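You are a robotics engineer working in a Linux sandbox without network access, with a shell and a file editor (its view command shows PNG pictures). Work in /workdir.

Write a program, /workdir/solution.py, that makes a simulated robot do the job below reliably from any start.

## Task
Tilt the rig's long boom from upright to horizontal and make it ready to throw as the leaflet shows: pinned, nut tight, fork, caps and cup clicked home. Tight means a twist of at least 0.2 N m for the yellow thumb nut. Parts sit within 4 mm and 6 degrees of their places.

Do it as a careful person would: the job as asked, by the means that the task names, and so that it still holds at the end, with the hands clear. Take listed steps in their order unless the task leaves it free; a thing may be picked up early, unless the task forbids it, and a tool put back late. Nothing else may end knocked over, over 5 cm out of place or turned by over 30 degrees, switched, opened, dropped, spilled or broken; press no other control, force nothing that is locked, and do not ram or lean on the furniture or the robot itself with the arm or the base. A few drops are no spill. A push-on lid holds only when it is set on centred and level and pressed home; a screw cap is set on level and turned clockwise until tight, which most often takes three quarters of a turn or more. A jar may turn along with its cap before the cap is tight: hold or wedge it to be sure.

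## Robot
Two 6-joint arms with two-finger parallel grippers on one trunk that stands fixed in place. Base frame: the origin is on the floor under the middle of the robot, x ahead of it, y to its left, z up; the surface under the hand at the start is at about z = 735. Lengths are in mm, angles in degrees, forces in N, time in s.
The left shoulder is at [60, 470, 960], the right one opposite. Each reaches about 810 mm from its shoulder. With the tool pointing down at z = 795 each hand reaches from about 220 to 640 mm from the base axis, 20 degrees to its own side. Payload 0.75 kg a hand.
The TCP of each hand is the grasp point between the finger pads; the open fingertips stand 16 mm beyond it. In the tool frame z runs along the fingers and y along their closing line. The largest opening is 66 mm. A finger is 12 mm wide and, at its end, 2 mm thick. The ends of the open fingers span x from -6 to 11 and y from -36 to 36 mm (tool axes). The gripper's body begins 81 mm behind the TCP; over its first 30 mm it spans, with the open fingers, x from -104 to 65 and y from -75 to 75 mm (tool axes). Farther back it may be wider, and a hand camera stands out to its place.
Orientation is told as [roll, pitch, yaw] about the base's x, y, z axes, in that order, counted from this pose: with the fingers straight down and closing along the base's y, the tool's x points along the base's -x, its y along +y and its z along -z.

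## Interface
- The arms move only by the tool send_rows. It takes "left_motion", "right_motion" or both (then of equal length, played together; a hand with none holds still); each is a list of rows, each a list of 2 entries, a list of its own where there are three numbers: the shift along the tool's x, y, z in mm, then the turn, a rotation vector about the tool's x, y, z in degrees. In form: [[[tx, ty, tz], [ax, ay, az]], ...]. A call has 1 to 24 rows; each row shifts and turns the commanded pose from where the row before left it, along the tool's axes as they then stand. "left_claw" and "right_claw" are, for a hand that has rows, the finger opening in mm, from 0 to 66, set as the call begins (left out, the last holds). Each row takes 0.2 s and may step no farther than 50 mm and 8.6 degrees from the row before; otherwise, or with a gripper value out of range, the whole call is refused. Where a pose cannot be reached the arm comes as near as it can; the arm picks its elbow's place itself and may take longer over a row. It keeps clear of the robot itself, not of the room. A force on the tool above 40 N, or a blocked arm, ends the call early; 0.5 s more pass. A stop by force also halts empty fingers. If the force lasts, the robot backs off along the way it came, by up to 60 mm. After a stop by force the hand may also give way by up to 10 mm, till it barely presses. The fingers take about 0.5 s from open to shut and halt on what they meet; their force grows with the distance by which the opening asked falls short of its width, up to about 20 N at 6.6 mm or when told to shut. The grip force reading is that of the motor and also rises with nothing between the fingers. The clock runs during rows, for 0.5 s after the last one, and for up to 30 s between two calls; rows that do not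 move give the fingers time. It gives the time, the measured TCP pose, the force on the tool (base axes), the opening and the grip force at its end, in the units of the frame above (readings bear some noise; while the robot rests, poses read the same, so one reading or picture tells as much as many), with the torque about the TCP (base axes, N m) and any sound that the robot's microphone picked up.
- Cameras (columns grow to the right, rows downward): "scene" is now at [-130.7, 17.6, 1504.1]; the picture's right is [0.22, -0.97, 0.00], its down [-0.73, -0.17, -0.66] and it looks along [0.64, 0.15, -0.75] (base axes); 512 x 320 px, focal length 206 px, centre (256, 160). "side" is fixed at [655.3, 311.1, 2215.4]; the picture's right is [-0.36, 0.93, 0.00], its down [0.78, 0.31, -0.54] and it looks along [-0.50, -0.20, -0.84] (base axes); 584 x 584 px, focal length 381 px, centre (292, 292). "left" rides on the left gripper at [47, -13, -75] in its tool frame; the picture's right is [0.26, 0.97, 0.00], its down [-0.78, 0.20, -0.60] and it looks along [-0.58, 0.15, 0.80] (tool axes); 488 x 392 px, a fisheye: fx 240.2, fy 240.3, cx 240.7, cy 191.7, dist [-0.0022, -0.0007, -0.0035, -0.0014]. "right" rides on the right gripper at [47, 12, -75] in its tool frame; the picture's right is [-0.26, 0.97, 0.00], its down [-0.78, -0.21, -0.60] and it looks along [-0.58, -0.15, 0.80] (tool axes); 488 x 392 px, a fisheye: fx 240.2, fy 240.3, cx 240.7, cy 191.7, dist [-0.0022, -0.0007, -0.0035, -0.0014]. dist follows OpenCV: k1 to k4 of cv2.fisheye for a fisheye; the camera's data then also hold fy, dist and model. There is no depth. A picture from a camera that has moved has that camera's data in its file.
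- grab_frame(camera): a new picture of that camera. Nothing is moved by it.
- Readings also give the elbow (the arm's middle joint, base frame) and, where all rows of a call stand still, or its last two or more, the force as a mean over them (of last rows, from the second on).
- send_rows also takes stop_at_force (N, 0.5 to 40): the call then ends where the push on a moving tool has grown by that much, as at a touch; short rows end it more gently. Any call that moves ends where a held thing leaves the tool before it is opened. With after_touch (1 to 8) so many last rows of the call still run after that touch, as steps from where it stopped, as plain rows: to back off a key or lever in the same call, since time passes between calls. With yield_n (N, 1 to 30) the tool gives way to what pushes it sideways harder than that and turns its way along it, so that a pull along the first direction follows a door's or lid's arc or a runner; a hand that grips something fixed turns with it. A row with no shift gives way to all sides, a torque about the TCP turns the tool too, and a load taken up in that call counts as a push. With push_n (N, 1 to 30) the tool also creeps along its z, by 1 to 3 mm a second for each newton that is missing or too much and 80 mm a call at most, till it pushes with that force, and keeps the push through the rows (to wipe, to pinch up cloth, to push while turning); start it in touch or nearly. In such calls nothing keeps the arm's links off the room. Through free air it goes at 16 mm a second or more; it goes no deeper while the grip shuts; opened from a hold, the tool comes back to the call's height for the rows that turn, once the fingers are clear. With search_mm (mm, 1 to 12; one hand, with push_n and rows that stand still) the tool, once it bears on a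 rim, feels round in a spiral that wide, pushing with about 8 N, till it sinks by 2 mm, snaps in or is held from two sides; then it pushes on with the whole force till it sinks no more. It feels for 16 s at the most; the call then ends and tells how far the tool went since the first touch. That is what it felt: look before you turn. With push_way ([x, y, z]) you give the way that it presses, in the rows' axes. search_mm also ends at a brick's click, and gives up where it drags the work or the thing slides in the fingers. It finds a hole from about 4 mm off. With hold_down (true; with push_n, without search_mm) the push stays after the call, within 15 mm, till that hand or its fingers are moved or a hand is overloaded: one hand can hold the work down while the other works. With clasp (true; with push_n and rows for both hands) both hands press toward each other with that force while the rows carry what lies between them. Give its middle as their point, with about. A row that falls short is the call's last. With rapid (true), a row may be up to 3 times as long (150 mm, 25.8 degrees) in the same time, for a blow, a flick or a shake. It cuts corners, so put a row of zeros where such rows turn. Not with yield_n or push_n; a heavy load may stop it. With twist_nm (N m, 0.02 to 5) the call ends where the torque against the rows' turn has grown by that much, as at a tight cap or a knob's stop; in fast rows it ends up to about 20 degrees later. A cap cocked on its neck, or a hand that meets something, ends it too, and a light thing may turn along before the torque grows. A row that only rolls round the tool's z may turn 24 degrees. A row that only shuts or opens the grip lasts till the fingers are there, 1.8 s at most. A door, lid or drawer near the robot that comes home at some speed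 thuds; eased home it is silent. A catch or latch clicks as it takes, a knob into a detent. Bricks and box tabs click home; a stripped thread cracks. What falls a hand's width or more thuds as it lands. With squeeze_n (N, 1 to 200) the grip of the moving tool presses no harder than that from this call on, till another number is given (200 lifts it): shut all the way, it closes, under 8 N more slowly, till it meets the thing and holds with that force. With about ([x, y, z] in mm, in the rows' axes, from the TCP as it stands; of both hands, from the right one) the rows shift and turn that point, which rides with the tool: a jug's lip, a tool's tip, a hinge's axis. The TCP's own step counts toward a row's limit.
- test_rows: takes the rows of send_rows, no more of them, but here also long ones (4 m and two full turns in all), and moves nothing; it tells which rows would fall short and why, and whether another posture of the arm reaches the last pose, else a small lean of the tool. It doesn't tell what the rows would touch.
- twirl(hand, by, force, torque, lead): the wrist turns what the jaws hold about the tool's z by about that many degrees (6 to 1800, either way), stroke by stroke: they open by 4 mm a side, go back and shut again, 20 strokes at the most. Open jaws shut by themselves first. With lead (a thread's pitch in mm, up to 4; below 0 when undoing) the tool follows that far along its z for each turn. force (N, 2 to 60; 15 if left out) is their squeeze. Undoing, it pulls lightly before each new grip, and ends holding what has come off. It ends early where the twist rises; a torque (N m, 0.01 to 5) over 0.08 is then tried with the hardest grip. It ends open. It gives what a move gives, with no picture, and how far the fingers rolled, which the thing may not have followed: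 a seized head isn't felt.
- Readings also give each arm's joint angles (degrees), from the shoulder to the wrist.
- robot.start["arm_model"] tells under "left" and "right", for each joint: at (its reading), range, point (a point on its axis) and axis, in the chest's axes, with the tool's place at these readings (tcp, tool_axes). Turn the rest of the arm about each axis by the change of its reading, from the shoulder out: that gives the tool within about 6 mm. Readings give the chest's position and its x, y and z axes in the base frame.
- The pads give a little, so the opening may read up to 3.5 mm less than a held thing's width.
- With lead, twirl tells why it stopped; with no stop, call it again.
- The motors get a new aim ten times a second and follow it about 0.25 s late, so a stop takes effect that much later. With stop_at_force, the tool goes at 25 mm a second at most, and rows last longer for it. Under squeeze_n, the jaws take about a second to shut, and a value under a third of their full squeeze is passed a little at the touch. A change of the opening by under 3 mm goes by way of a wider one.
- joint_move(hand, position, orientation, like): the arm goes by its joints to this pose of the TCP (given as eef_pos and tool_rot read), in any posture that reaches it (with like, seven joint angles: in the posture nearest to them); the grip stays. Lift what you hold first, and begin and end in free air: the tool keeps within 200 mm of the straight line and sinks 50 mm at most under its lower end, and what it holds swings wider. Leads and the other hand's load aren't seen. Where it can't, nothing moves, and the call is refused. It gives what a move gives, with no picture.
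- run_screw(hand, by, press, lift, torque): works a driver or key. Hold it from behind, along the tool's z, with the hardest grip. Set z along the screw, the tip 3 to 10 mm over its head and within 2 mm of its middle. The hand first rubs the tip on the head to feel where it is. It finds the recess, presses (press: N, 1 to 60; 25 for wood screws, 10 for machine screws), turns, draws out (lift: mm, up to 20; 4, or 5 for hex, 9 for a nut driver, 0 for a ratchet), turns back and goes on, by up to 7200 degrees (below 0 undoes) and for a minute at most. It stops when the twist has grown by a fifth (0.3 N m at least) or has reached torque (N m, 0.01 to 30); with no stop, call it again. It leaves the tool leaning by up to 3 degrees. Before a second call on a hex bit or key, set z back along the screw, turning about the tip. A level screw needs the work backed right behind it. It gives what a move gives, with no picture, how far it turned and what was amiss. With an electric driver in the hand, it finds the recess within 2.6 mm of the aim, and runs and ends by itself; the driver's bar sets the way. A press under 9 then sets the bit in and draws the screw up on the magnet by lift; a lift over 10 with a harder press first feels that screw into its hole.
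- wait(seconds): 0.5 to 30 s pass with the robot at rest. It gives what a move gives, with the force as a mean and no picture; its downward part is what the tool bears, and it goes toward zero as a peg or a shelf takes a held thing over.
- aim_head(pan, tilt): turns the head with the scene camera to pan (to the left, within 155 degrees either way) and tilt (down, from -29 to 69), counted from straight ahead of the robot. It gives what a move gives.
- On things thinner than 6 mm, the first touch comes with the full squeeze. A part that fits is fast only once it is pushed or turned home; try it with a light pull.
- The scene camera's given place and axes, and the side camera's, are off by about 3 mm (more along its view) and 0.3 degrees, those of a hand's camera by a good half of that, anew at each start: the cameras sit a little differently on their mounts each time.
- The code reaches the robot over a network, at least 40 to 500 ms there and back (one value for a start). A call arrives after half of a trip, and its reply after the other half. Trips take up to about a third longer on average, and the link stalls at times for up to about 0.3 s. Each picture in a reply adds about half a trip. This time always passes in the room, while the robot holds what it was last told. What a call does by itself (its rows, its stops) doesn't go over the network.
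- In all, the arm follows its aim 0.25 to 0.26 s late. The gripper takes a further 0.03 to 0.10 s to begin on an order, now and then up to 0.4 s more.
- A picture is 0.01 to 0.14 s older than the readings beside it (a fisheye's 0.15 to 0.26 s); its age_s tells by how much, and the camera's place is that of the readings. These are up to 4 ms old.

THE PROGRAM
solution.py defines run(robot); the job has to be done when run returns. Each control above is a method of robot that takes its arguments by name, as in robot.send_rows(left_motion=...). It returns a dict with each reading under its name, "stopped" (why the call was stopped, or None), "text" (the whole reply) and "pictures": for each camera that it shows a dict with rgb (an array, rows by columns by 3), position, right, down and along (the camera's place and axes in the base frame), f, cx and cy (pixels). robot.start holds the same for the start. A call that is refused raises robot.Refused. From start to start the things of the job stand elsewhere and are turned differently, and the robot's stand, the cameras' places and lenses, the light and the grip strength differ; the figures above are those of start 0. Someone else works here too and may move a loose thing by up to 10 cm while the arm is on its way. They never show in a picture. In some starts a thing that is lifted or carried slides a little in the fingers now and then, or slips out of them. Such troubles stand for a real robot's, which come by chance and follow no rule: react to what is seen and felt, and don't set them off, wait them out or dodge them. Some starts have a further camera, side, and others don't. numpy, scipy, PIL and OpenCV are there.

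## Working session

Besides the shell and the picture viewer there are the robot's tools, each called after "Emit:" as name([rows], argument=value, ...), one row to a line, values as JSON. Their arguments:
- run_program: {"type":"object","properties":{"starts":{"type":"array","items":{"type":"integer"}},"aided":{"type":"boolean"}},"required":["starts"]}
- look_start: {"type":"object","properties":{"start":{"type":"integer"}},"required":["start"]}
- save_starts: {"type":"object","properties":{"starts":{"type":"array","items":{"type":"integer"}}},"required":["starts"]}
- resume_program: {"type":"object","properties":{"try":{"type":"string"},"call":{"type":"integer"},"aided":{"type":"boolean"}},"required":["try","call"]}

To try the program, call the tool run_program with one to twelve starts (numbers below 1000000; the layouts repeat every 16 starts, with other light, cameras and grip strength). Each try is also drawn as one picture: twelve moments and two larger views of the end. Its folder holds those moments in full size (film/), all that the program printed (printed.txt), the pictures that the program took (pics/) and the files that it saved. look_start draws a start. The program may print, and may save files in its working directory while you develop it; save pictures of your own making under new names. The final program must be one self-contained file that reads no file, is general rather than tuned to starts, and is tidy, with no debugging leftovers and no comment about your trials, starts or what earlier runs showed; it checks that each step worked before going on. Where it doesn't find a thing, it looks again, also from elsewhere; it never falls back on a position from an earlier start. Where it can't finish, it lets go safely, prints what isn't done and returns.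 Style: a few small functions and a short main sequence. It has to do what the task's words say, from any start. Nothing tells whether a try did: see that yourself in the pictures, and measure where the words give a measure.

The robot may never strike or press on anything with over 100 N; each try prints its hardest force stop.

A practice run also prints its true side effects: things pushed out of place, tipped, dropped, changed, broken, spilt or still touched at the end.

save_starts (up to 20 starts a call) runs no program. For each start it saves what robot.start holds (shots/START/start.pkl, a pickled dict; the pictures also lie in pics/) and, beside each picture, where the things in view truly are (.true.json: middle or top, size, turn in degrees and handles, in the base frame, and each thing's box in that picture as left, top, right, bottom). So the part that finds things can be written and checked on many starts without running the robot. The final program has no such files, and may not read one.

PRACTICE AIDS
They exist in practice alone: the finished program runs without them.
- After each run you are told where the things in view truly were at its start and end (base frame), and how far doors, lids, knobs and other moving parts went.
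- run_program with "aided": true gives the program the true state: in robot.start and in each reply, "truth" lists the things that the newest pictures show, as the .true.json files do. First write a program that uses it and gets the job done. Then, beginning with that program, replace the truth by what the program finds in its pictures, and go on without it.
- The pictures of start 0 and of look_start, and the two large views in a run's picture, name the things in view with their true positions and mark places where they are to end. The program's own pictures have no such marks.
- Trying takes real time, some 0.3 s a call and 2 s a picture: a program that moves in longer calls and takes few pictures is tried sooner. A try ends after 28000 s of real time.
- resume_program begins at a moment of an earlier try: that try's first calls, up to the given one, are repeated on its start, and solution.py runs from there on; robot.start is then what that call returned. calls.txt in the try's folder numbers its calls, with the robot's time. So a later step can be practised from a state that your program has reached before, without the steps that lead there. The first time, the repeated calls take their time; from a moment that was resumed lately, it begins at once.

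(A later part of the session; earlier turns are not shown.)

```bash
cd /workdir/w; cat src/g_plan.py src/e_world.py
```

```text
from f_see import *


# ---------------------------------------------------------------- choosing how to hold a part

class Site:
    """The postures in which an arm can hold a part at a pose, by hold and twin, and what each costs.

    The part leaves or comes by the shift out; the open hand goes along its fingers. The camera should show the marks.
    """

    def __init__(self, world, arm, part, T, out=Z * 30, spare=20, marks=None):
        self.world, self.arm, self.part, self.pose, self.out, self.marks = world, arm, part, T, out, marks
        self.openings = np.minimum(part.holds[1] + spare, 66)
        self.tools = T @ part.twins @ part.holds[0][:, None]
        self.postures = arm.angles(self.tools)
        self.costs = np.where(T[2, 3] - self.extent(-Z) > TABLE + 1.2, strain(self.postures), np.inf)
        self.checked = np.zeros(self.costs.shape, bool)

    def extent(self, way):
        """How far the hand stands out this way from the part."""
        corners = hand_shape(self.arm.sign, round(self.openings.max())).points
        return (way @ self.tools[..., :3, :3] @ corners[ConvexHull(corners).vertices].T).max(axis=-1) + (self.tools - self.pose)[..., :3, 3] @ way

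    def confirm(self, hold):
        """Whether the cheapest posture for this hold has been checked for room already; if not, it is now."""
        k = hold, self.costs[hold].argmin()
        if self.checked[k]:
            return True
        T, cost = self.tools[k], 0.0
        for tool, wanted in ((T, 7), (moved(T, self.out), 7), (T @ shift(z=-20), 7), (T @ shift(z=-45), 12)):
            a = self.arm.angles(tool)
            room = self.world.room(self.arm, a, self.openings[hold], [self.part], 13, table=False) if np.isfinite(strain(a)) else -1
            cost = max(cost, (max(wanted - room, 0) / 4) ** 2 + 0.3 * strain(a)) if room > 0.8 else np.inf
            if cost == np.inf:
                break
        if self.marks is not None and cost < np.inf:
            cost += max(1.5 - 5 * outlook(self.world, self.arm, self.arm.angles(moved(T, self.out)), self.marks).mean(), 0)
        self.costs[k] += cost
        self.checked[k] = True
        return False

    def tool(self, hold):
        return self.tools[hold, self.costs[hold].argmin()]


def common_hold(part, sites, worst=12.0, extra=0.0):
    """The cheapest hold that serves at all these sites, and its cost."""
    while True:
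        costs = part.holds[2] + extra + sum(site.costs.min(axis=1) for site in sites)
        hold = costs.argmin()
        if costs[hold] > worst:
            return None, np.inf
        if all(site.confirm(hold) for site in sites):
            return hold, costs[hold]


def seat_sites(world, part):
    """A part's seat for either arm. The cup's hand has to leave room for the other, which clamps the extension."""
    (seat, way, length), marks = world.seat(part), carry(world.rig.pose, world.rig.shape.points[::25])
    sites, inward = [Site(world, arm, part, seat, -way * (length + 24), 10, marks) for arm in world.arms], world.rig.pose[:3, 1]
    if part.name == "cup":
        sites = [min(sites, key=lambda site: site.arm.shoulder @ inward)]
        sites[0].costs += np.maximum(sites[0].extent(inward) - 80, 0) / 15
    return sites


def leanings(part):
    """The cost of each hold at the seat: the camera should see the pin's shaft and look down at the rest."""
    tools = part.holds[0]
    sight = unit(part.nose - (tools @ (47, 0, -75, 1))[:, :3])
    if part.name == "pin":
        return 20 * np.maximum(sight[:, 0] - 0.86, 0) + np.maximum(0.7 - sight[:, 0], 0)
    return (1 - sight[:, 2] ** 2) * (0.6 if part.name in ("fork", "ball") else 2) + (1 + tools[:, 2, 2]) * (3 if part.name in ("disc", "nut") else 1)


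def direct(part, T, seats, worst=12.0):
    """The best way to take a part from pose T to one of its seat's sites: the cost, the hold and the two sites."""
    plans = []
    for seat in seats:
        start = Site(seat.world, seat.arm, part, T)
        hold, cost = common_hold(part, (start, seat), worst, leanings(part))
        plans.append((cost, hold, start, seat))
        worst = min(worst, cost)
    return min(plans, key=lambda plan: plan[0])


def bare_spots(world, part, shunned=()):
    """Poses on bare table, before the rig or beyond it and well away from the shunned parts, at which a part might be set down."""
    points = table_grid(15).reshape(-1, 3)
    x, y, _ = carry(inv(world.rig.pose), points).T
    points = points[world.in_zone(points, 55) & (x < np.where(y < -340, 20, -80)) & (y > -510) & (points[:, 1] < 330)]
    for point in world.rng.permutation(np.vstack([points, points])):
        rest = part.rests[0 if world.rng.random() < 0.7 else world.rng.integers(len(part.rests))]
        T = turn(Z * world.rng.uniform(0, 360)) @ rest
        T = moved(T, point - carry(T, part.shape.middle) * [1, 1, 0])
        if all(np.linalg.norm(other.middle() - point) > 200 for other in shunned) and world.in_zone(carry(T, part.shape.points), 25).all():
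            if world.gap(part.shape, T, [part], 30, table=False) >= 25:
                yield T


def relay(world, part, seats, shunned=()):
    """The best way to set a part down where a hand can take it on to its seat: the cost in all, the hold and the two sites."""
    starts, best = [Site(world, arm, part, part.pose) for arm in world.arms], (np.inf, None, None, None)
    for T in itertools.islice(bare_spots(world, part, shunned), 50):
        for start in starts:
            goal = Site(world, start.arm, part, T, spare=12)
            hold, cost = common_hold(part, (start, goal), min(best[0], 12))
            if hold is not None:
                cost += min(direct(part, T, seats, min(best[0] - cost, 12))[0], 20) + (T[2, 2] < 0.9)
                best = min(best, (cost, hold, start, goal), key=lambda plan: plan[0])
    return best
from d_arm import *


# ---------------------------------------------------------------- what stands on the table

CLEAR = 0.15  # the merit of a clear sighting
CLICKING = ("fork", "cap", "cup")
PLAY = (-0.15, 1.05)  # the tilts between which the pinned boom can swing
PEG = (0, -135.5, 10.1)  # the foot of the cup's peg on the extension
THREAD = 6.5  # how far the nut screws down


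class World:
    """The rig, its surroundings and the parts, as far as they have been found."""

    def __init__(self, arms):
        self.rig, self.boom = Thing("rig", rig_shape()), boom()
        self.holder, self.leaflet = Thing("holder", holder_shape()), Thing("leaflet", leaflet_shape())
        self.stand = Thing("stand", Shape().box((120, 185), (-700, 700), (760, 835), drawn=False))
        self.stand.pose = SAME
        self.parts = kit()
        self.things = self.parts + [self.boom, self.rig, self.holder, self.leaflet, self.stand] + [arm.body for arm in arms]
        self.arms, self.rng = arms, np.random.default_rng(0)
        self.tilt, self.zone, self.range, self.tight, self.silent = 55.0, None, 590.0, False, 0

    def set_boom(self, tilt):
        tilt = np.clip(tilt, *PLAY) if self.parts[1].fixed else tilt
        for part in self.parts[2:]:
            if part.fixed:
                part.pose = self.boom_at(tilt) @ inv(self.boom.pose) @ part.pose
        self.tilt, self.boom.pose = tilt, self.boom_at(tilt)

    def boom_at(self, tilt):
        return self.rig.pose @ shift(z=100) @ turn(X * -tilt)

    def seat(self, part):
        """A part's pose on the rig, the way it goes in, and how far it goes from first touch to home."""
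        fork, _, extension, _, _, cup = self.parts[:6]
        k = sum(other.fixed for other in self.parts if other.name == part.name and other is not part)
        host, place, length = {
            "fork": (self.rig, (0, -100, 11), 11), "pin": (fork, (-26.4, 0, 100.4), 40), "extension": (self.boom, (0, -148, 5.9), 18.4),
            "cap": (self.boom, (0, -148 - 36 * k, 16), 8.3), "cup": (extension, PEG, 7.9), "ball": (cup, (0, 0, 40.6), 10),
            "disc": (self.boom, (0, 65, 9 + 11.9 * k), 48.2 - 11.9 * k), "nut": (self.boom, (0, 65, 44.7 + THREAD), 12.5 - THREAD)}[part.name]
        return host.pose @ pose(place), host.pose[:3, :3] @ (X if part.name == "pin" else -Z), length

    def foreseen(self, part):
        """The world as it will be when this part's turn comes."""
        later, earlier = copy.copy(self), self.parts[:self.parts.index(part)]
        later.things = [copy.copy(thing) if thing is self.boom or thing in earlier else thing for thing in self.things]
        *later.parts, later.boom = later.things[:len(self.parts) + 1]
        later.set_boom(0)
        for other in later.parts[:len(earlier)]:
            if not other.fixed:
                other.pose, other.fixed = later.seat(other)[0], True
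        return later

    def known(self, but=()):
        held = [arm.held for arm in self.arms]
        return [thing for thing in self.things if thing.pose is not None and thing not in but and thing not in held]

    def sure(self, but=()):
        return [thing for thing in self.known(but) if thing.fixed or thing.merit > 0.02]

    def taken(self, part, T):
        """Whether another part of its kind is at this pose already."""
        return any(other.name == part.name and np.linalg.norm(other.middle() - carry(T, part.shape.middle)) < part.shape.size
                   for other in self.known([part]))

    def loose(self):
        return [part for part in self.parts if not part.fixed and all(part is not arm.held for arm in self.arms)]

    def unsnapped(self):
        """How many of the parts on the rig that click home have not been heard to, or have been heard to pop out."""
        heard = sum(arm.snaps - arm.pops for arm in self.arms)
        return sum(part.fixed and part.name in CLICKING for part in self.parts) - heard - self.silent

    def ceiling(self):
        """How high the table counts: as high as the fork while that has not been seen clearly."""
        return TABLE + max([0] + [100 for part in self.loose() if part.name == "fork" and part.merit < CLEAR])

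    def blockers(self, camera, point, size, but=()):
        """The things that may hide what lies within size of a point, with their poses in the camera's frame."""
        eye, back = camera[:3, 3], inv(camera)
        sight = np.linspace(eye, point, 30)
        spare = size + np.linalg.norm(point - eye) / 58
        return [(thing.shape, back @ thing.pose, -0.3) for thing in self.sure(but)
                if thing.shape.gap(carry(inv(thing.pose), sight)).min() < spare]

    def gap(self, shape, T, but=(), enough=25.0, table=True):
        """How far a shape at pose T is from the table and the things on it."""
        least, middle = min(enough, (shape.points @ T[2, :3]).min() + T[2, 3] - TABLE if table else enough), carry(T, shape.middle)
        for thing in self.known(but):
            if np.linalg.norm(thing.middle() - middle) < shape.size + thing.shape.size + least:
                least = min(least, apart(shape, thing.shape, inv(T) @ thing.pose, max(least, 0)))
        return least

    def room(self, arm, a, opening, but=(), enough=25.0, table=True):
        """How far the arm at this posture, with what it holds, is from everything else."""
        T, joints, hand = arm.tool(a), chain(arm.shoulder, a)[1], hand_shape(arm.sign, round(opening))
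        least = self.gap(hand, T, but, enough, False)
        if table:
            least = min(least, (hand.points @ T[2, :3]).min() + T[2, 3] - self.ceiling())
        if arm.held and arm.held not in but:
            least = self.gap(arm.held.shape, T @ arm.in_hand, but, least, table)
        fore = np.linspace(joints[2], joints[3], 10)
        tall = [thing.shape.gap(carry(inv(thing.pose), fore)).min() - 38 for thing in self.known(but) if thing.shape.size > 100]
        return min([least] + tall)

    def ground(self, point):
        """The height of what bears a thing at this place."""
        on = [thing.shape.gap(carry(inv(thing.pose), [[*point[:2], TABLE + 4]]))[0] < 0
              for thing in (self.rig, self.holder) if thing.pose is not None]
        return TABLE + 8 * any(on)

    def in_zone(self, points, margin=0.0):
        """Which points lie over the working part of the table."""
        return (points[..., :2] @ self.zone[:, :2].T + self.zone[:, 2]).max(axis=-1) < -margin


def clear(world, arm, path, opening, margin, grace):
    """Whether the arm keeps this margin along a path; for some stations near its ends, what the ends leave."""
    ends = [min(margin, world.room(arm, a, opening) - 2) for a in (path[0], path[-1])]
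    stations = []
    for a, b in zip(path, path[1:]):
        stations += list(np.linspace(a, b, int(np.abs(b - a) @ [9, 9, 7, 3, 4, 2] / 16) + 2)[1:])
    for k in np.random.default_rng(0).permutation(len(stations)):
        need = min(margin, ends[0] + 2 * max(k - grace, 0), ends[1] + 2 * max(len(stations) - 1 - k - grace, 0))
        if world.room(arm, stations[k], opening, enough=need + 1) < need:
            return False
    return True


def route(world, arm, goal, opening):
    """Postures that lead to the goal through free air."""
    rng, start = np.random.default_rng(1), arm.a
    raised = [[a] + [arm.angles(moved(T, d)) for d in (Z * 50, Z * 110, Z * 180, (-70, 0, 50), (-110, 0, 130), -50 * T[:3, 2])]
              for a, T in ((start, arm.tool()), (goal, arm.tool(goal)))]
    paths = [[start, a, b, goal] for a in raised[0] for b in raised[1]]
    for _ in range(150):
        a, b = (ends[rng.integers(7)] for ends in raised)
        paths.append([start, a, a + (b - a) * rng.random(6) + rng.normal(size=6) * [12, 14, 14, 15, 15, 15] - [0, 15, 0, 0, 0, 0], b, goal])
    paths = [np.array(path) for path in paths if np.all(np.isfinite(strain(np.array([a for a in path if a is not start]))))]
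    paths.sort(key=lambda path: np.sum(np.linalg.norm(np.diff(path, axis=0) * [2, 2, 2, 1, 1, 0.7], axis=1)))
    for (margin, grace), path in itertools.product(((24, 0), (24, 7), (12, 7), (5, 12)), paths):
        path = path[np.r_[True, np.abs(np.diff(path, axis=0)).max(axis=1) > 0]]
        if len(path) > 1 and clear(world, arm, path, opening, margin, grace):
            return path[1:]
    raise Trouble(f"no free way for the {arm.side} arm")
```

```bash
cd /workdir/w; cat src/b_models.py; cat hook.py; cat tr.sh ov.py
```

```text
from a_geom import *


# ---------------------------------------------------------------- the kit and the hands
# The rig's frame lies on the table under the pivot, and the boom's at the pivot; the long arm points along -y.
# A colour is (log red / green, log blue / green) in a picture balanced on the table's wood.

WOOD, BLACK, GREY, WHITE = (0.18, -0.29), (0.06, -0.1), (0.04, -0.07), (0.04, -0.11)
SAME = np.eye(4)
SPECK = Shape().box((-2, 2), (-2, 2), (-2, 2), drawn=False)
PAD = 4.2  # the middle of the finger pads, along the tool's x


def rig_shape():
    s = Shape().box((-41.8, 41.8), (-184.9, 75), (0, 8), 0.5, corner=2)
    s.holes([(x, 50 - 10 * k, 8) for x in (-34, 34) for k in range(22)], Z, 2.35)
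    for x, y in itertools.product((-30, 30), (65, -175)):
        s.circle(np.array([x, y, 9.5]), Z, 3.65, 0.5)
    s.box((-16.3, 16.3), (-112.3, -87.7), (7, 22), 1)
    for g in (-1, 1):
        s.line((g * 8.3, -104.3, 22), (g * 8.3, -95.7, 22), Z, -g * X, mark=1)
        s.line((-7.3, -100 + g * 5.3, 22), (7.3, -100 + g * 5.3, 22), Z, -g * Y, mark=1)
    for g in (-1, 1):
        s.box((g * 13.9, g * 22.1), (-6.2, 6.2), (7, 114), 0.8, corner=5)
        s.box((g * 13, g * 22), (-55, 55), (8, 21), drawn=False)
        for h in (-1, 1):
            foot, top = np.array([0, h * 40, 13.1]), np.array([0, h * 6, 71.5])
            s.box((g * 22, g * 30.1), (-4.9, 4.9), (-5, 72.6), 0.8, moved(between(Z, top - foot), foot), corner=5)
    return s.rod((-13, 0, 100), (13, 0, 100), 10, drawn=False)


def boom_shape():
    s = Shape().box((-8, 8), (-192.8, 82), (-5.9, 5.9), 0.8, corner=3)
    for g in (-1, 1):
        s.holes([(g * 8, 10 * k - 0.4, 0) for k in range(-18, 8)], g * X, 2.4)
    for y in (-148, -184):
        s.rod((0, y, 5.9), (0, y, 24.3), 2.75, (None, 0.5))
    return s.rod((0, 65, 5.9), (0, 65, 9), 12).rod((0, 65, 9), (0, 65, 57.2), 3.75, (None, 0.3))


def holder_shape():
    s = Shape().box((-29, 29), (-72, 69), (0, 8), 0.5).box((-16, 16), (-53, -29), (8, 23), 0.8)
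    return s.rod((0, 32, 8), (0, 32, 12), 17, (None, 0.3)).holes([(0, 32, 12)], Z, 14)


def leaflet_shape():
    s = Shape().hull([(x, y, z) for x, z in ((0, 0), (132, 267), (193, 0)) for y in (-210, 210)])
    foot, top, front = np.array([0, 210, 1]), np.array([66, 210, 133]), unit((-2, 0, 1))
    for g in (-1, 1):
        s.line(foot * [1, g, 1], top * [1, g, 1], front, unit(g * Y - 3 * front))
    return s.line(foot * [1, -1, 1], foot, front, unit(-Z - 3 * front))


def fork_shape():
    s = Shape((-0.38, -0.16)).box((-7.7, 7.7), (-4.8, 4.8), (0, 11.5), 0.5).box((-9, 9), (-9.05, 9.05), (10.6, 83.9), 0.8)
    for g in (-1, 1):
        s.holes([(g * 9, 0, 19.7 + 10 * k) for k in range(5)], g * X, 2.35)
    for g in (-1, 1):
        s.box((g * 9.1, g * 16.4), (-9.05, 9.05), (69.8, 111), 1.2)
        s.holes([(g * 16.4, 0, 100.4)], g * X, 3.1).holes([(g * 9.1, 0, 100.4)], -g * X, 3.1)
    return s


def pin_shape():
    s = Shape((0.76, -0.2)).box((-10, 10), (-9, 9), (-9, 9), 3)
    return s.rod((10, 0, 0), (47.3, 0, 0), 2.85, (None, None)).ball((47.3, 0, 0), 2.85)


def extension_shape():
    s = Shape(WHITE).box((-8.8, 8.8), (-148, 9.3), (0, 10.1), 0.6, corner=4)
    for z, normal in ((10.1, Z), (0, -Z)):
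        s.holes([(0, 0, z), (0, -36, z)], normal, 3.25).holes([(0, -51.2 - 10 * k, z) for k in range(8)], normal, 2.55)
    return s.rod((0, -135.5, 10.1), (0, -135.5, 18), 2.9, (None, 0.5))


def round_shape(colour, radius, height, bevel, bore=None):
    s = Shape(colour).rod((0, 0, 0), (0, 0, height), radius, bevel)
    return s.holes([(0, 0, height)], Z, bore) if bore else s


def finger_edges(opening):
    """The fingers' sharp edges in the tool's frame."""
    s = Shape().hull(np.vstack([np.eye(3), -np.ones(3)]) - 300 * Z)
    far, near, tip = np.array([-1.2, -0.1, 16.4]), np.array([8.2, 3.2, 16.4]), np.array([10, 0, 16.4])
    lines = [(far, (-27.4, 7.2, -56), 0.03, 0.85, (-0.1, -1, 0.1), (-1, 0, 0.35)),
             (near, (18.8, 25.6, -36), 0.03, 0.8, (1, 0, 0.16), (0, 1, 0.4)), (far, tip, 0.1, 0.9, -Y, Z)]
    for g, (a, b, begin, end, one, other) in itertools.product((-1, 1), lines):
        mirror = np.array([1, g, 1])
        s.line(*((a + (b - a) * t + Y * opening / 2) * mirror for t in (begin, end)), unit(one) * mirror, unit(other) * mirror)
    return s


def add_fingers(s, opening):
    blade = [(x, y, 16) for x in (-1, 10) for y in (0, 2.5)] + [(19, 5, -36), (19, 25.6, -36)]
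    blade += [(x, y, -56) for x in (-27.4, 19) for y in (7.2, 25.6)]
    root = [(x, y, z) for x, z in ((18, -36), (25, -43), (28, -50), (27, -58), (22, -81), (-26, -81), (-27, -56)) for y in (6.5, 25.6)]
    for g, corners in itertools.product((-1, 1), (blade, root)):
        s.hull((corners + Y * opening / 2) * [1, g, 1])
    return s


@functools.lru_cache(None)
def finger_shape(opening):
    """What the hand hides from its own camera."""
    return add_fingers(Shape(), opening).box((-60, -30), (-300, 300), (-111, -54), drawn=False)


@functools.lru_cache(None)
def hand_shape(sign, opening):
    s = add_fingers(Shape(), opening)
    for box in (((-24, 26), (-75, 75), (-111, -78)), ((-105, -20), (-25, 25), (-136, -98)),
                ((20, 66), (0, 26 * sign), (-100, -70)), ((-32, 32), (-32, 32), (-225, -111))):
        s.box(*box, drawn=False)
    return s


class Thing:
    """Something on the table. A part also has ways to rest, turns that leave it alike, and places to grip it.

    A grip is a point, the closing line, the width there and a cost. The nose is the point that enters its seat first.
    """

    def __init__(self, name, shape, rests=(SAME,), twins=(SAME,), grips=(), mass=0.02, nose=(0, 0, 0)):
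        self.name, self.shape, self.mass, self.nose = name, shape, mass, np.array(nose, float)
        self.twins, self.grips, self.round = np.array(twins), grips, len(twins) > 4
        self.rests = [moved(T, -Z * carry(T, shape.points)[:, 2].min()) for T in rests]
        self.pose, self.fixed, self.merit, self.last = None, shape.colour is None, 0.0, None

    def middle(self):
        return carry(self.pose, self.shape.middle)

    def lose(self):
        """Keep only where it was last."""
        if self.pose is not None:
            self.last, self.pose, self.fixed, self.merit = self.middle(), None, False, 0.0

    def holds(self):
        """Every way to hold it: the tool's poses in its frame, the widths and the costs."""
        found = []
        for (point, line, width, cost), a, (depth, shallow) in itertools.product(
                self.grips, range(0, 360, 15), ((11, 0), (7, 0.1), (4.5, 0.3), (3, 0.9))):
            T = pose(point) @ between(Y, line) @ turn(Y * a) @ shift(-PAD, 0, depth - 16)
            if min(apart(hand_shape(sign, round(width) + 4), self.shape, inv(T), 2) for sign in (-1, 1)) > 0.5:
                found.append((T, width, cost + shallow))
        return [np.array(column) for column in zip(*found)]


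def boom():
    return Thing("boom", boom_shape(), grips=[((0, -y, 0), g * line, width, (170 - y) / 200) for y in (60, 130, 166) for g in (-1, 1)
                                              for line, width in ((X, 16), (Z, 11.8))])


def joint():
    """The boom with the extension and a cap on it, as something to pinch from below and above."""
    return Thing("joint", SPECK, twins=[turn(Y * a) for a in (0, -10, 10)], grips=[((-3, 0, 0), g * Z, 36, 0) for g in (-1, 1)])


def kit():
    """The loose parts, in the leaflet's order."""
    spun = [turn(Z * a) for a in range(0, 360, 15)]
    side, over = turn(X * 90), turn(X * 180)
    fork = Thing("fork", fork_shape(), (SAME, side, turn(Y * 82.8)), (SAME, turn(Z * 180)), [
        ((0, 0, 77), Y, 18, 0), ((0, 0, 55), Y, 18, 0), ((0, 0, 52), X, 18, 0), ((0, 0, 80), X, 33, 0.1), ((0, 0, 101), X, 33, 0.5)], 0.04)
    pin = Thing("pin", pin_shape(), (SAME, turn(Y * -90)), [turn(X * a) for a in range(0, 360, 90)], [((-1, 0, 0), Y, 18, 0)], nose=(50, 0, 0))
    extension = Thing("extension", extension_shape(), (SAME, turn(Y * 90), turn(Y * -90), turn(X * -3.1) @ turn(Y * 180)), nose=(0, -18, 0),
                      grips=[((0, y, z), g * X, 17.6, cost) for y, cost in ((-18, 0.8), (-45, 0), (-70, 0.3), (-100, 1.5))
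                             for z in (6, 8) for g in (-1, 1)])
    cap = round_shape(BLACK, 7.4, 14, (0.3, 1.7))
    caps = [Thing("cap", cap, (SAME, side), spun, [((0, 0, 8), Y, 15, 0)]) for _ in range(2)]
    cup = round_shape((0.46, 0.16), 23, 24, (0.5, 0.5), 20).holes([(0, 0, 9.8)], Z, 3.35)
    cup = Thing("cup", cup, (SAME, over, side), spun, [((0, 0, 14), Y, 46, 0)])
    disc = round_shape(GREY, 25, 11.9, (0.7, 0.7), 4.75)
    discs = [Thing("disc", disc, (SAME,), spun, [((0, 0, 7), Y, 50, 0), ((0, 0, 8.5), Y, 50, 0.6)], 0.15) for _ in range(3)]
    nut = Thing("nut", round_shape((0.2, -0.95), 12.8, 15, (0.8, 0.8), 4.4), (SAME, side), spun, [((0, 0, 9), Y, 25, 0)])
    ball = Thing("ball", Shape((0.6, -0.74)).ball((0, 0, 0), 26), (SAME,), spun, [((0, 0, 0), Y, 52, 0)])
    return [fork, pin, extension, *caps, cup, *discs, nut, ball]
"debug hooks: wrap functions of the src modules"
import sys,time,pickle,copy,os,re,traceback
sys.path[:0]=['/workdir/w','/workdir/w/src']
import numpy as np, cv2
from dev import Log
MODS=[]
def wrap(name,after=None,before=None):
    mods=[m for n,m in sys.modules.items() if re.match(r'[a-z]_[a-z]+$',n) and hasattr(m,name) and '/w/src' in getattr(m,'__file__','')]
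    f=getattr(mods[0],name)
    def g(*a,**k):
        t=time.time(); c=before(*a,**k) if before else None
        r=f(*a,**k)
        if after: after(r,time.time()-t,c,*a,**k)
        return r
    for m in mods: setattr(m,name,g)
OUT=[None]
def say(*a):
    if OUT[0] is None: OUT[0]=open('trace.txt','a')
    print(*a,file=OUT[0],flush=True)
N=[0]; WORLD=[None]
def overlay(world,arm,tag='',view=None):
    import f_see as S
    from mod1 import draw
    from PIL import Image
    v=view or arm.view; B=S.inv(v.pose); N[0]+=1; f=v.fingers
    items=[(t.shape,B@t.pose,[(o.shape,B@o.pose,-.3) for o in world.known([t,world.stand])]) for t in world.known([world.stand])]
    im=(255*(np.clip(v.rgb,0,255)/255)**.8).astype(np.uint8); im=cv2.resize(im,None,fx=2,fy=2,interpolation=cv2.INTER_CUBIC)
    def dots(sh,T,bl,col):
        for u in S.Trace(v,sh,T,bl,0).pixels: cv2.circle(im,tuple(np.round(((u+.5)*2-.5)*8).astype(int)),5,col,-1,cv2.LINE_AA,3)
    for sh,T,bl in items: dots(sh,T,bl,(0,255,0))
    if arm and arm.held:
        v.fingers=f[:1]; dots(arm.held.shape,S.inv(arm.lens())@arm.in_hand,[],(0,255,255)); v.fingers=f
    Image.fromarray(im[::-1,::-1] if v.dist is not None else im).save(f'o{N[0]:03d}.jpg',quality=88); return N[0]
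import h_work as _S
ARMK=('error','doubt','way','trim','load','a','command','mount','in_hand','gripped','sightings','opening','adrift','hold','snaps','pops')
def checkpoint(name,world,extra=None,quiet=False):
    R=world.arms[0].robot; n=len(R.log)-1+R.__dict__.get('offset',0)
    st=dict(things=[(t.pose,t.fixed,t.merit) for t in world.things],tilt=world.tilt,zone=world.zone,call=n,extra=extra,
            arms=[({k:getattr(a,k,None) for k in ARMK},world.things.index(a.held) if a.held else None) for a in world.arms])
    pickle.dump(st,open(f'cp_{name}.pkl','wb'))
    if not quiet: say('== checkpoint',name,'call',n)
def start_no(): return int(re.search(r'start(\d+)',os.getcwd()).group(1))
def restore(robot,run,start,name):
    st=pickle.load(open(f'/workdir/runs/{run:03d}_start{start}/cp_{name}.pkl','rb'))
    class R: Refused=Exception
    R.start=pickle.load(open(f'/workdir/shots/{start%16}/start.pkl','rb'))
    W=_S.World([_S.Arm(R,x) for x in ('left','right')])
    for t,(p,f,m) in zip(W.things,st['things']): t.pose,t.fixed,t.merit=p,f,m
    W.tilt,W.zone=st['tilt'],st['zone']
    for a,(d,h) in zip(W.arms,st['arms']):
        a.__dict__.update(d); a.robot=robot; a.held=None if h is None else W.things[h]
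    if robot is not None: robot.offset=st['call']
    return W,st['extra']
def wrap_method(cls,name,after=None,before=None):
    f=getattr(cls,name)
    def g(*a,**k):
        t=time.time(); c=before(*a,**k) if before else None
        r=f(*a,**k)
        if after: after(r,time.time()-t,c,*a,**k)
        return r
    setattr(cls,name,g)
def notes(text): return [l for l in text.split('\n') if l and not l.startswith(('t:','left_','right_','chest','head','stops so far','left joints','right joints'))]
def standard(S):
    S.print=lambda *a: (say('!!!',*a),print(*a))
    from sv import true_parts
    def looked(r,dt,c,world,arm,parts=(),afresh=None):
        tp=true_parts(start_no(),world); WORLD[0]=world
        say('look',arm.side,overlay(world,arm) if not arm.held else '','%.1fs'%dt,arm.a.round(),' '.join('%s%s %.2f:%.0f'%(p.name[:3],'*'*(p in r),p.merit,min([np.linalg.norm(p.middle()-q) for n,q,y in tp if n==p.name]+[999])) for p in parts if p.pose is not None))
    wrap('look',looked)
    wrap('locate',lambda r,dt,c,world,arm: checkpoint('v%d'%(N[0]+1),world,(arm.side,len(arm.robot.log)-1),True))
    wrap('locate',lambda r,dt,c,world,arm: say(' locate %.0f'%r,S.untwist(S.inv(c)@arm.view.pose).round(1),'tilt %.2f'%world.tilt),lambda world,arm:arm.view.pose.copy())
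    wrap('feel',lambda r,dt,c,arm: say(' feel',overlay(WORLD[0],arm),S.untwist(S.inv(S.PADS)@arm.in_hand@S.inv(arm.gripped)@S.PADS).round(1),'%.0f/%.0f'%r[0][:2],'%.0f/%.0f'%max(x[:2] for x in r[1]),'SLID'*(arm.in_hand is not r[0][2])))
    wrap('refit',lambda r,dt,c,world,arm,part,T,*a: say(' refit',part.name,S.untwist(S.inv(T)@r[0]).round(1),'%.2f %.2f %.0f'%r[1:]))
    wrap('pick',None,lambda world,arm,part,hold,tool: say('pick',part.name,arm.side,S.untwist(part.holds[0][hold]).round(),arm.angles(tool).round()))
    wrap('relay',lambda r,dt,c,world,part,*a: say('relay',part.name,'%.1f'%r[0],'%.0fs'%dt))
    def followed(r,dt,c,arm,path,step=40,*a,**k):
        T=arm.tool(path[-1]); rp=arm.reply
        say('   mv',(T[:3,3]-c[:3,3]).round(1),'miss',arm.miss(T,(4,0,12)).round(1),'dq',np.array2string(path[-1]-arm.a,precision=2),arm.way.astype(int),'F',rp[arm.side+'_wrist_force'],'o',arm.opening,*notes(arm.reply['text']))
    wrap_method(S.Arm,'follow',followed,lambda arm,*a,**k: arm.tool())
    G=[None]
    def glide0(arm,T,point,way,short,*a): G[0]=(T,point,way); say('  glide',short[0][0],arm.miss(T,point).round(1),'rot',S.untwist(S.inv(arm.tool())@T)[3:].round(1))
    wrap_method(S.Arm,'glide',lambda r,*a,**k: say('  glide ->',r),glide0)
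    wrap_method(S.Arm,'nudge',lambda r,dt,c,arm,p,d,*a: say('    n',d.round(1),arm.miss(*G[0][:2]).round(1),'%.0f'%arm.borne(),*notes(arm.reply['text'])))
    PR=[None]
    def press0(arm,*a): PR[0]=arm.tool(); say('  press from',arm.miss(*G[0][:2]).round(1) if G[0] else '',arm.reply[arm.side+'_wrist_force'],arm.a.round(),arm.way); return arm.tool()[:3,3]
    def press1(r,dt,c,arm,*a): PR[0]=None; say('   pressed',r,(arm.tool()[:3,3]-c).round(1),arm.reply[arm.side+'_wrist_force'],'o',arm.opening)
    wrap_method(S.Arm,'press',press1,press0)
    wrap_method(S.Arm,'send',lambda r,dt,c,arm,*a,**k: PR[0] is not None and say('    s',(-arm.miss(PR[0],(4,0,12))).round(1),np.round(arm.reply[arm.side+'_wrist_force']).astype(int),*notes(arm.reply['text'])))
    wrap_method(S.Arm,'relax',lambda r,dt,c,arm,*a: say('   relax',(arm.tool()[:3,3]-c).round(1),arm.reply[arm.side+'_wrist_force'],'o',arm.opening,*notes(arm.reply['text'])),lambda arm,*a:arm.tool()[:3,3])
    wrap_method(S.Arm,'seek',lambda r,dt,c,arm,*a: say('   seek',arm.miss(*G[0][:2]).round(1),'%.0fs'%(arm.reply['t']-c),arm.reply[arm.side+'_wrist_force'],*[l[:110] for l in notes(arm.reply['text'])]),lambda arm,*a: arm.reply['t'])
    def wrung(r,dt,c,arm):
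        say('  wring %.2f'%r,'lag %.1f'%(arm.command-arm.a)[5],'j6 %.0f'%arm.a[5],'o',arm.opening,arm.reply[arm.side+'_wrist_force'],*notes(arm.reply['text']))
    wrap_method(S.Arm,'wring',wrung)
    def called(r,dt,c,arm,control,**k):
        if 'heard' in arm.reply['text']: say('  HEARD',arm.side,[l for l in arm.reply['text'].split('\n') if l.startswith('heard')],k.get(arm.side+'_claw'),arm.opening)
        if arm.reply['stopped']: say('  STOP',arm.side,control,arm.a.round(),arm.reply[arm.side+'_wrist_force'],arm.reply[arm.side+'_wrist_torque'],arm.reply['stopped'][:130])
    wrap_method(S.Arm,'call',called)
    def tried(r,dt,c,world,step,*things):
        PR[0]=None
        if step is not S.bring_forward: checkpoint(step.__name__+''.join(str(world.parts.index(t)) for t in things),world,quiet=True)
        say('== end',r,'t %.0f'%max(a.reply['t'] for a in world.arms),'call',len(world.arms[0].robot.log)-1,'tilt %.1f'%world.tilt); world.arms[0].robot.save()
    wrap('attempt',tried,lambda world,step,*things: say('#####',step.__name__,*[t.name for t in things]))
    init=S.Trouble.__init__
    def troubled(self,*a): say('  TROUBLE',*a); init(self,*a)
    S.Trouble.__init__=troubled
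    for n in ('reach_for','grip','line_up','lead_in','let_go','set_down','put_aside','pinch'):
        if hasattr(S,n): wrap(n,lambda r,dt,c,*a,n=n,**k: say('<',n,r if np.ndim(r)==0 else np.round(r,1) if np.ndim(r)==1 else '','%.0fs'%dt),lambda *a,n=n,**k: say('>',n))

def revisit(run,start,n):
    "the world as it was just after locating picture n, and the arm"
    W,(side,i)=restore(None,run,start,f'v{n}'); arm=W.arms[side=='right']
    L=pickle.load(open(f'/workdir/runs/{run:03d}_start{start}/log.pkl','rb')); arm.view=_S.View(L[i][2]['pictures'][side])
    for a in W.arms: a.aimed()
    return W,arm
#!/bin/bash
# tr.sh RUN START [from-pattern] : compact trace
f=$(printf "/workdir/runs/%03d_start%s/trace.txt" $1 $2)
sed -n "/${3:-.}/,/${4:-ZZZZ}/p" $f | grep -v '^ locate' | awk '/> reach_for/{skip=1} /< reach_for/{skip=0} !skip' | sed 's/ dq \[[^]]*\] \[[^]]*\]//; s/  */ /g; s/^ n \[[^]]*\] / n/' | awk '/^ [ns] ?\[/{printf "%s", $0; p=1; next} {if(p)print ""; p=0; print}' | grep -v '^> \|^< grip\|^< let_go\|^< line_up' | cut -c1-${W:-400}
import sys,glob
from PIL import Image, ImageDraw
run=glob.glob(f'/workdir/runs/{int(sys.argv[1]):03d}_start{sys.argv[2]}')[0]; cols=int(sys.argv[3]); sc=float(sys.argv[4])
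ims=[]
for n in sys.argv[5:]:
    crop=None
    if ':' in n: n,c=n.split(':'); crop=tuple(map(int,c.split(',')))
    for k in (range(int(n.split('-')[0]),int(n.split('-')[1])+1) if '-' in n else [int(n)]):
        try: im=Image.open(f'{run}/o{k:03d}.jpg')
        except Exception: continue
        if crop: im=im.crop(crop)
        im=im.resize((int(im.width*sc),int(im.height*sc)),Image.LANCZOS); ImageDraw.Draw(im).text((2,2),str(k),fill=(255,0,0),font_size=16); ims.append(im)
w=max(i.width for i in ims);h=max(i.height for i in ims)
M=Image.new('RGB',(w*cols,h*((len(ims)+cols-1)//cols)))
for k,i in enumerate(ims): M.paste(i,((k%cols)*w,(k//cols)*h))
M.save('/tmp/m.png')
```

```bash
cd /workdir/w; cat src/f_see.py
```

```text
from e_world import *


# ---------------------------------------------------------------- finding things in pictures

def table_grid(step):
    x, y = np.mgrid[170:800:step, -750:750:step]
    return np.dstack([x, y, np.full(x.shape, TABLE)])


def find_fixtures(world, view):
    """Find the table's top, the rig, the leaflet and the wooden holder in a picture from the head."""
    grid = table_grid(5)
    wood = sample(view.odd(), view.pixels(grid)) < 0.5
    _, patches, sizes, _ = cv2.connectedComponentsWithStats(cv2.erode(wood.astype(np.uint8), np.ones((3, 3), np.uint8)))
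    if len(sizes) < 2 or sizes[1:, 4].max() < 4000:
        return False
    world.zone = ConvexHull(grid[patches == 1 + sizes[1:, 4].argmax()][:, :2]).equations
    spots = table_grid(10).reshape(-1, 3)
    spots = spots[world.in_zone(spots, 40) & (np.abs(spots[:, 1]) < 450) & (spots[:, 0] < 700)]
    share, rig = sweep(view, [(world.rig.shape, SAME), (world.boom.shape, shift(z=100) @ turn(X * -world.tilt))], spots, range(-90, 91, 6))
    if share < 0.6:
        return False
    world.rig.pose, heading = rig, untwist(rig)[5]
    world.set_boom(world.tilt)
    spots = table_grid(7).reshape(-1, 3)
    spots, local = spots[world.in_zone(spots)], carry(inv(rig), spots[world.in_zone(spots)])
    plain = copy.copy(view)
    plain.smooth = np.dstack([view.odd() * 150 + 50] * 3)
    for thing, picture, where, least in ((world.leaflet, plain, (local[:, 0] > 40) & (np.abs(local[:, 1]) < 400), 0.5),
                                         (world.holder, view, (local[:, 0] < 100) & (np.abs(local[:, 1] + 400) < 170), 0.45)):
        share, T = sweep(picture, [(thing.shape, SAME)], spots[where], heading + np.arange(-40, 41, 4))
        thing.pose = T if share > least else None
    return True


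def cover(view, image, body, places):
    """The mean of the image over a body's points, for each place: a point and a turn about the upright."""
    points = body @ np.swapaxes(spin(2, places[:, 3]), 1, 2) + places[:, None, :3]
    return sample(image, view.pixels(points)).mean(axis=1)


def guesses(world, view, part, seed):
    """Poses in which the part covers the seed, and as much of its colour as it can."""
    rng, found, pixel = np.random.default_rng(0), [], view.pixels(seed)
    image = cv2.GaussianBlur(np.where(view.free, view.tint(part.shape.colour), np.float32(0.5)), (0, 0), 0.8)
    grounds = {world.ground(seed + d) for d in (0, 20 * X, -20 * X, -50 * X, 20 * Y, -20 * Y)}
    for rest, ground in itertools.product(part.rests, grounds):
        body, spins = carry(rest, part.shape.inner), part.round and abs(rest[2, 2]) > 0.9
        yaws = np.zeros(1) if spins else np.arange(0, 360, min(20, 500 / part.shape.size))
        places = view.on_level(pixel, ground + body[:, 2:]) - body @ np.swapaxes(spin(2, yaws), 1, 2)
        places = np.c_[places.reshape(-1, 3), np.repeat(yaws, len(body))]
        for k in peaks(cover(view, image, body, places), places / [40, 40, 1, 60], 1 if spins else 3):
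            place = places[k]
            for spread in (4, 2, 1):
                tried = place + rng.normal(size=(60, 4)) * spread * [1, 1, 0, 0 if spins else 50 / part.shape.size]
                scores = cover(view, image, body, tried)
                place = tried[np.argsort(-scores)[:5]].mean(axis=0)
            T = pose(place[:3]) @ turn(Z * place[3]) @ rest
            if world.ground(carry(T, part.shape.middle)) == ground:
                found.append((scores.max(), T))
    best = max([score for score, _ in found], default=0)
    return [T for score, T in found if score > max(0.75 * best, 0.42)]


def sharpness(view, point):
    """Pixels to the millimetre."""
    return view.focal[0] / np.linalg.norm(point - view.pose[:3, 3])


def judge(view, shape, T, blockers):
    """How well the picture bears out a shape at this pose in colour and edges, how much of it shows, and the edges it explains."""
    local, scale, tint = inv(view.pose) @ T, sharpness(view, carry(T, shape.middle)), view.tint(shape.colour)
    trace, inner = Trace(view, shape, local, blockers, 2), carry(local, shape.inner)
    rim, inner = trace.weight * (trace.kind == 1), inner[view.open_to(inner, blockers)]
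    if rim.sum() < 1 or len(inner) < 5:
        return 0.0, 0.0, 0.0
    spill = rim @ sample(tint, [trace.pixels + trace.normal * np.clip(4 * scale, 2, 7)])[0] / rim.sum()
    colour = sample(tint, [view.project(inner)]).mean() - 0.8 * spill
    colour, share = np.clip(colour / 0.8, 0, 1), trace.share(local)
    return colour * share / 0.75, trace.shown, colour * (share - 0.3) * trace.weight.sum()


def refine(world, view, part, T):
    """The judgement of the pose near this one that best fits the picture's edges, and that pose."""
    middle, back = carry(T, part.shape.middle), inv(view.pose)
    blockers = world.blockers(view.pose, middle, part.shape.size, [part])
    reach = round(np.clip(4 * sharpness(view, middle), 2, 8))
    x = fit([(view, part.shape, lambda x: back @ on_table(T, x), lambda x: blockers)], (4, 4, 8), reaches=(reach, 2))[0]
    return (*judge(view, part.shape, on_table(T, x), blockers), on_table(T, x))


def best_merit(view, point):
    return np.interp(sharpness(view, point), (0, 0.3, 1.2), (0, 0.1, 1))


def sighting(world, view, part, starts):
    """The merit of the best fit from these poses, which is 0 if the picture bears out none, and its pose."""
    fits = [refine(world, view, part, T) for T in starts]
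    fits = [(explained * (1 if T[2, 2] > 0.9 else 0.87), quality, shown, T) for quality, shown, explained, T in fits if quality > 0.4 and shown > 0.35
            and world.gap(part.shape, moved(T, 2 * Z), [other for other in world.loose() if other is part or other.merit < CLEAR], 0) > -4]
    _, quality, shown, T = max(fits, key=lambda one: one[0], default=(0, 0, 0, SAME))
    return min(quality, 1) ** 2 * shown * best_merit(view, T[:3, 3]), T


def seeds(world, view, part):
    """Places on the table where a patch of a part's colour and breadth stands out, the clearest first."""
    grid, blur = table_grid(2) + 7 * Z, 0.17 * min(np.sort(part.shape.high - part.shape.low)[1], 40)
    top = sample(np.pad(view.tint(part.shape.colour) * view.free, 1), view.pixels(grid) + 1)
    patch = cv2.GaussianBlur(top, (0, 0), blur / 1.4) - 0.8 * cv2.GaussianBlur(top, (0, 0), blur * 2.5)
    tops = (patch > 0.15) & (patch == cv2.dilate(patch, np.ones((7, 7), np.uint8)))
    found, back = grid[tops][np.argsort(-patch[tops])], inv(view.pose)
    found = found[world.in_zone(found, -10) & (np.linalg.norm(found - world.rig.pose[:3, 3], axis=1) < world.range)]
    return found[view.open_to(carry(back, found + 3 * unit(view.pose[:3, 3] - found)),
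                              [(thing.shape, back @ thing.pose, 1) for thing in world.sure([part])])]


def track(world, view, part, afresh):
    """Whether a part shows where it was. Its pose is bettered, or forgotten if it is plainly gone."""
    middle = part.middle()
    shown = Trace(view, part.shape, inv(view.pose) @ part.pose, world.blockers(view.pose, middle, part.shape.size, [part]), 0).shown
    if shown < 0.35 or (best_merit(view, middle) * shown < 0.6 * part.merit and not afresh):
        return False
    merit, T = sighting(world, view, part, [part.pose])
    if afresh or merit == 0 or part.merit < 0.5 * best_merit(view, middle) * shown:
        merit, T = sighting(world, view, part, [part.pose] + guesses(world, view, part, middle))
    if merit > 0.7 * part.merit or (merit > CLEAR and (afresh or np.linalg.norm(T[:3, 3] - part.pose[:3, 3]) > 6)):
        part.pose, part.merit = T, merit
    elif merit == 0 and shown > 0.65 and sharpness(view, middle) > 0.6:
        part.lose()
    return merit > 0


def notice(world, view, parts, afresh=None):
    """Bring the places of these loose parts up to date, and look for those that are missing. Returns those that show."""
    shown = [part for part in parts if part.pose is not None and track(world, view, part, part is afresh)]
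    for part in sorted(parts, key=lambda part: (part.shape.colour in (BLACK, WHITE, GREY), -part.shape.size, part.merit)):
        if part in shown or part.merit >= CLEAR:
            continue
        tried = []
        for seed in seeds(world, view, part):
            if len(tried) < 4 and all(np.linalg.norm(seed - other) > 0.6 * part.shape.size for other in tried):
                tried.append(seed)
                merit, T = sighting(world, view, part, guesses(world, view, part, seed))
                if merit > part.merit and not world.taken(part, T):
                    part.pose, part.merit = T, merit
                    shown.append(part)
                if part.merit > 0.5 * best_merit(view, seed):
                    break
    return shown


def locate(world, arm):
    """Correct the arm's errors, and the boom's tilt, by what its camera shows of the rig."""
    view, guess = arm.view, arm.view.pose
    places = {world.rig: lambda x: world.rig.pose, world.boom: lambda x: world.boom_at(world.tilt + x[6])}

    def terms(camera):
        def term(thing):
            near = world.sure([thing, world.leaflet, world.stand])
            return view, thing.shape, lambda x: inv(camera(x)) @ places[thing](x), lambda x: [
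                (other.shape, inv(camera(x)) @ other.pose, 1.0) for other in near]
        return [term(thing) for thing in places]

    def search(spread):
        far = np.linalg.norm(world.rig.middle() - guess[:3, 3])
        limit = 2 * np.sqrt(np.trace(spread[3:, 3:]) + np.trace(spread[:3, :3]) / (far * RAD) ** 2)
        local = [inv(guess) @ thing.pose for thing in places]
        traces = [Trace(view, thing.shape, T, reach=0) for thing, T in zip(places, local)]
        if sum(trace.weight.sum() for trace in traces) < 40:
            return []
        turns = swings(view, traces, local, min(limit, 8), 4 if limit > 4 else 1) if limit > 2 else []
        return [(np.r_[0, 0, 0, swing, 0], (8, 5, 3, 2)) for swing in turns] + [(np.zeros(7), (6, 3, 2))]

    amount, (change,) = arm.learn(lambda error: arm.tool(error=error) @ arm.lens(error), terms, search, [0.3])
    world.set_boom(world.tilt + change)
    arm.sightings += amount > 150
    arm.aimed()
    return amount


def look(world, arm, parts=(), afresh=None):
    """Take a picture with the hand's camera and learn from it. Returns those of the loose parts that show."""
    view = arm.photo()
    locate(world, arm)
    return notice(world, view, parts, afresh)


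def outlook(world, arm, a, points):
    """How sharply the camera would show each point from this posture."""
    view = copy.copy(arm.view)
    view.pose = arm.tool(a) @ arm.lens()
    back, rays = inv(view.pose), view.pose[:3, 3] - points
    far = np.linalg.norm(rays, axis=1)
    seen = view.open_to(carry(back, points + 6 * unit(rays)), [(thing.shape, back @ thing.pose, 0) for thing in world.known() if thing.fixed])
    return seen * view.focal[0] / far * np.clip(rays[:, 2] / far / 0.6, 0.2, 1)


def vantage(world, arm, points, weights, distance):
    """A posture, well clear of everything, from which the camera shows the most of these points, and its worth."""
    rng, n = world.rng, 500
    targets = points[rng.choice(len(points), n, p=weights / weights.sum())]
    heading = np.arctan2(*(targets - arm.shoulder)[:, 1::-1].T) / RAD + rng.normal(size=n) * 35
    R = spin(2, heading) @ spin(1, -rng.uniform(-15, 45, n)) @ DOWN @ spin(2, rng.normal(size=n) * 35)
    sight = unit(np.c_[rng.uniform(-0.45, 0.45, n), rng.uniform(-0.65, -0.1, n), np.ones(n)]) * distance * rng.uniform(0.8, 1.6, (n, 1))
    T = np.tile(np.eye(4), (n, 1, 1))
    T[:, :3, :3], T[:, :3, 3] = R, targets - np.einsum("nij,nj->ni", R, carry(arm.lens(), sight))
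    postures = arm.angles(T)
    postures = postures[(strain(postures) < 2) & (T[:, 2, 3] > world.ceiling() + 50)][:130]
    marks = carry(world.rig.pose, world.rig.shape.points[::25])
    worths = []
    for a in postures:
        sharp = np.minimum(outlook(world, arm, a, np.vstack([points, marks])) * distance / arm.view.focal[0], 1)
        worth = sharp[:len(points)] ** 2 @ weights / weights.sum() * (0.6 + 0.4 * min(2 * sharp[len(points):].mean(), 1))
        worths.append(worth * np.exp(-0.1 * strain(a) - np.linalg.norm(a - arm.a) / 700))
    for k in np.argsort(worths)[::-1]:
        if world.room(arm, postures[k], 66, enough=40) >= 35:
            return postures[k], worths[k]
    return None, 0.0


def go(world, arm, goal, claw=None):
    """Take the arm through free air to a posture, after the other arm has made way."""
    for other in world.arms:
        if other is not arm and other.body.pose is None:
            park(world, other)
    travel(world, arm, goal, claw)


def travel(world, arm, goal, claw=None):
    path = route(world, arm, goal, max(arm.opening, claw or 0))
    arm.move(path, 25 if arm.held else 36, claw=claw)
    if arm.adrift:
        arm.anchor()


def park(world, arm):
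    if np.abs(arm.a - arm.home).max() > 6:
        travel(world, arm, arm.home)


def inspect(world, points, arms):
    """Look at these points from the best place that one of these arms reaches. Returns that arm."""
    goal, worth, arm = max([(*vantage(world, arm, points, np.ones(len(points)), 230), arm) for arm in arms], key=lambda one: one[1])
    if worth > 0:
        go(world, arm, goal, 66)
    look(world, arm, world.loose())
    return arm


def survey(world, parts, near=None, merit=CLEAR, looks=12):
    """Look round the table, first near this place, till these parts have shown clearly."""
    if all(part.merit >= merit for part in parts):
        return
    points = table_grid(30).reshape(-1, 3) + 12 * Z
    points = points[world.in_zone(points, 5) & (np.linalg.norm(points - world.rig.pose[:3, 3], axis=1) < world.range)]
    points = points[[world.gap(SPECK, pose(point), world.loose(), 0) >= 0 for point in points]]
    unseen = np.exp(-np.linalg.norm(points - (world.rig.middle() if near is None else near), axis=1) / (400 if near is None else 100))
    for _ in range(looks):
        missing = [part for part in parts if part.merit < merit]
        if not missing:
            return
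        hints = np.array([part.middle() for part in missing if part.pose is not None]).reshape(-1, 3)
        weights = np.r_[unseen / unseen.sum() * (len(missing) - len(hints) + 0.1), np.ones(len(hints))]
        choices = [(*vantage(world, arm, np.vstack([points, hints]), weights, 230), arm) for arm in world.arms if not arm.held]
        goal, worth, arm = max(choices, key=lambda one: one[1] * (1 if np.abs(one[2].a - one[2].home).max() < 6 else 1.3))
        if worth > 0:
            go(world, arm, goal, 66)
            look(world, arm, world.loose())
            unseen *= 1 - 0.9 * np.minimum(outlook(world, arm, arm.a, points) / 0.8, 1) ** 2


def begin(robot):
    """Clear the head's view, find the rig and the parts, and let each arm learn its errors."""
    world = World([Arm(robot, side) for side in ("left", "right")])
    for arm in world.arms:
        arm.learn_mount()
        arm.anchor()
        T = arm.tool()
        arm.follow([arm.angles(pose((240, T[1, 3] - 60 * arm.sign, max(T[2, 3], 1010)), T[:3, :3])), arm.home])
    for pan, tilt in ((0, 52), (12, 46), (-12, 58)):
        robot.aim_head(pan=pan, tilt=tilt)
        view = View(robot.grab_frame(camera="scene")["pictures"]["scene"])
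        if find_fixtures(world, view):
            break
    else:
        raise Trouble("the rig is not to be seen")
    notice(world, view, world.parts)
    for arm, _ in itertools.product(world.arms, range(5)):
        if arm.sightings < 2:
            inspect(world, carry(world.rig.pose, world.rig.shape.points[::12]), [arm])
    survey(world, world.parts)
    return world
```

```bash
cd /workdir/w; grep -n '#####\|== end\|TROUBLE\|STOP\|HEARD\|!!!' ../runs/028_start20/trace.txt | cut -c1-190 | tail -n +20 | head -90; ls ../runs/028_start20 | grep -v '^o\|^cp_'
```

```text
188:== end True t 355 call 159 tilt 54.6
189:##### bring_forward disc
193:== end True t 366 call 162 tilt 54.6
194:##### bring_forward disc
201:== end True t 378 call 168 tilt 54.8
202:##### bring_forward nut
206:== end True t 386 call 171 tilt 54.9
207:##### bring_forward ball
208:== end True t 386 call 171 tilt 54.9
209:##### mount fork
265:  HEARD right ['heard: snap'] None 17.4
272:== end True t 473 call 213 tilt 54.8
273:##### lower_boom
308:== end True t 531 call 240 tilt -0.1
309:##### mount pin
561:== end True t 782 call 433 tilt 0.3
562:##### mount extension
597:  TROUBLE the right arm does not reach
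598:!!! Mishap: the right arm does not reach.
599:== end False t 833 call 459 tilt 0.4
600:##### mount extension
654:  TROUBLE the right arm does not reach
655:!!! Mishap: the right arm does not reach.
656:== end False t 916 call 500 tilt 0.5
657:##### mount extension
660:  STOP right send_rows [ 51.  50.  24.  -5.  82. 104.] [-8.8, -11.4, -5.5] [0.14, -0.12, 0.04] stopped in row 14 (right hand): the arm was blocked (hand on something outside); the comman
661:  TROUBLE the right arm stopped: stopped in row 14 (right hand): the arm was blocked (hand on something outside); the commanded pose is now the measured one
662:!!! Mishap: the right arm stopped: stopped in row 14 (right hand): the arm was blocked (hand on something outside); the commanded pose is now the measured one.
663:== end False t 922 call 501 tilt 0.5
664:##### mount extension
738:  TROUBLE the extension is not on the rig
739:!!! Mishap: the extension is not on the rig.
740:== end False t 1009 call 552 tilt 0.5
741:##### mount extension
751:  TROUBLE the extension has moved
752:!!! Mishap: the extension has moved.
753:== end False t 1027 call 559 tilt 0.8
754:##### mount extension
761:  TROUBLE the extension has moved
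762:!!! Mishap: the extension has moved.
763:== end False t 1038 call 563 tilt 0.8
764:##### stand_back
766:== end True t 1044 call 564 tilt 0.8
767:!!! Not done: fit the extension, fit the cap, fit the cap, fit the cup, fit the disc, fit the disc, fit the disc, fit the nut, tighten the nut, fit the ball.
calls.txt
film
film.png
log.pkl
pics
printed.txt
solution.py
trace.txt
```

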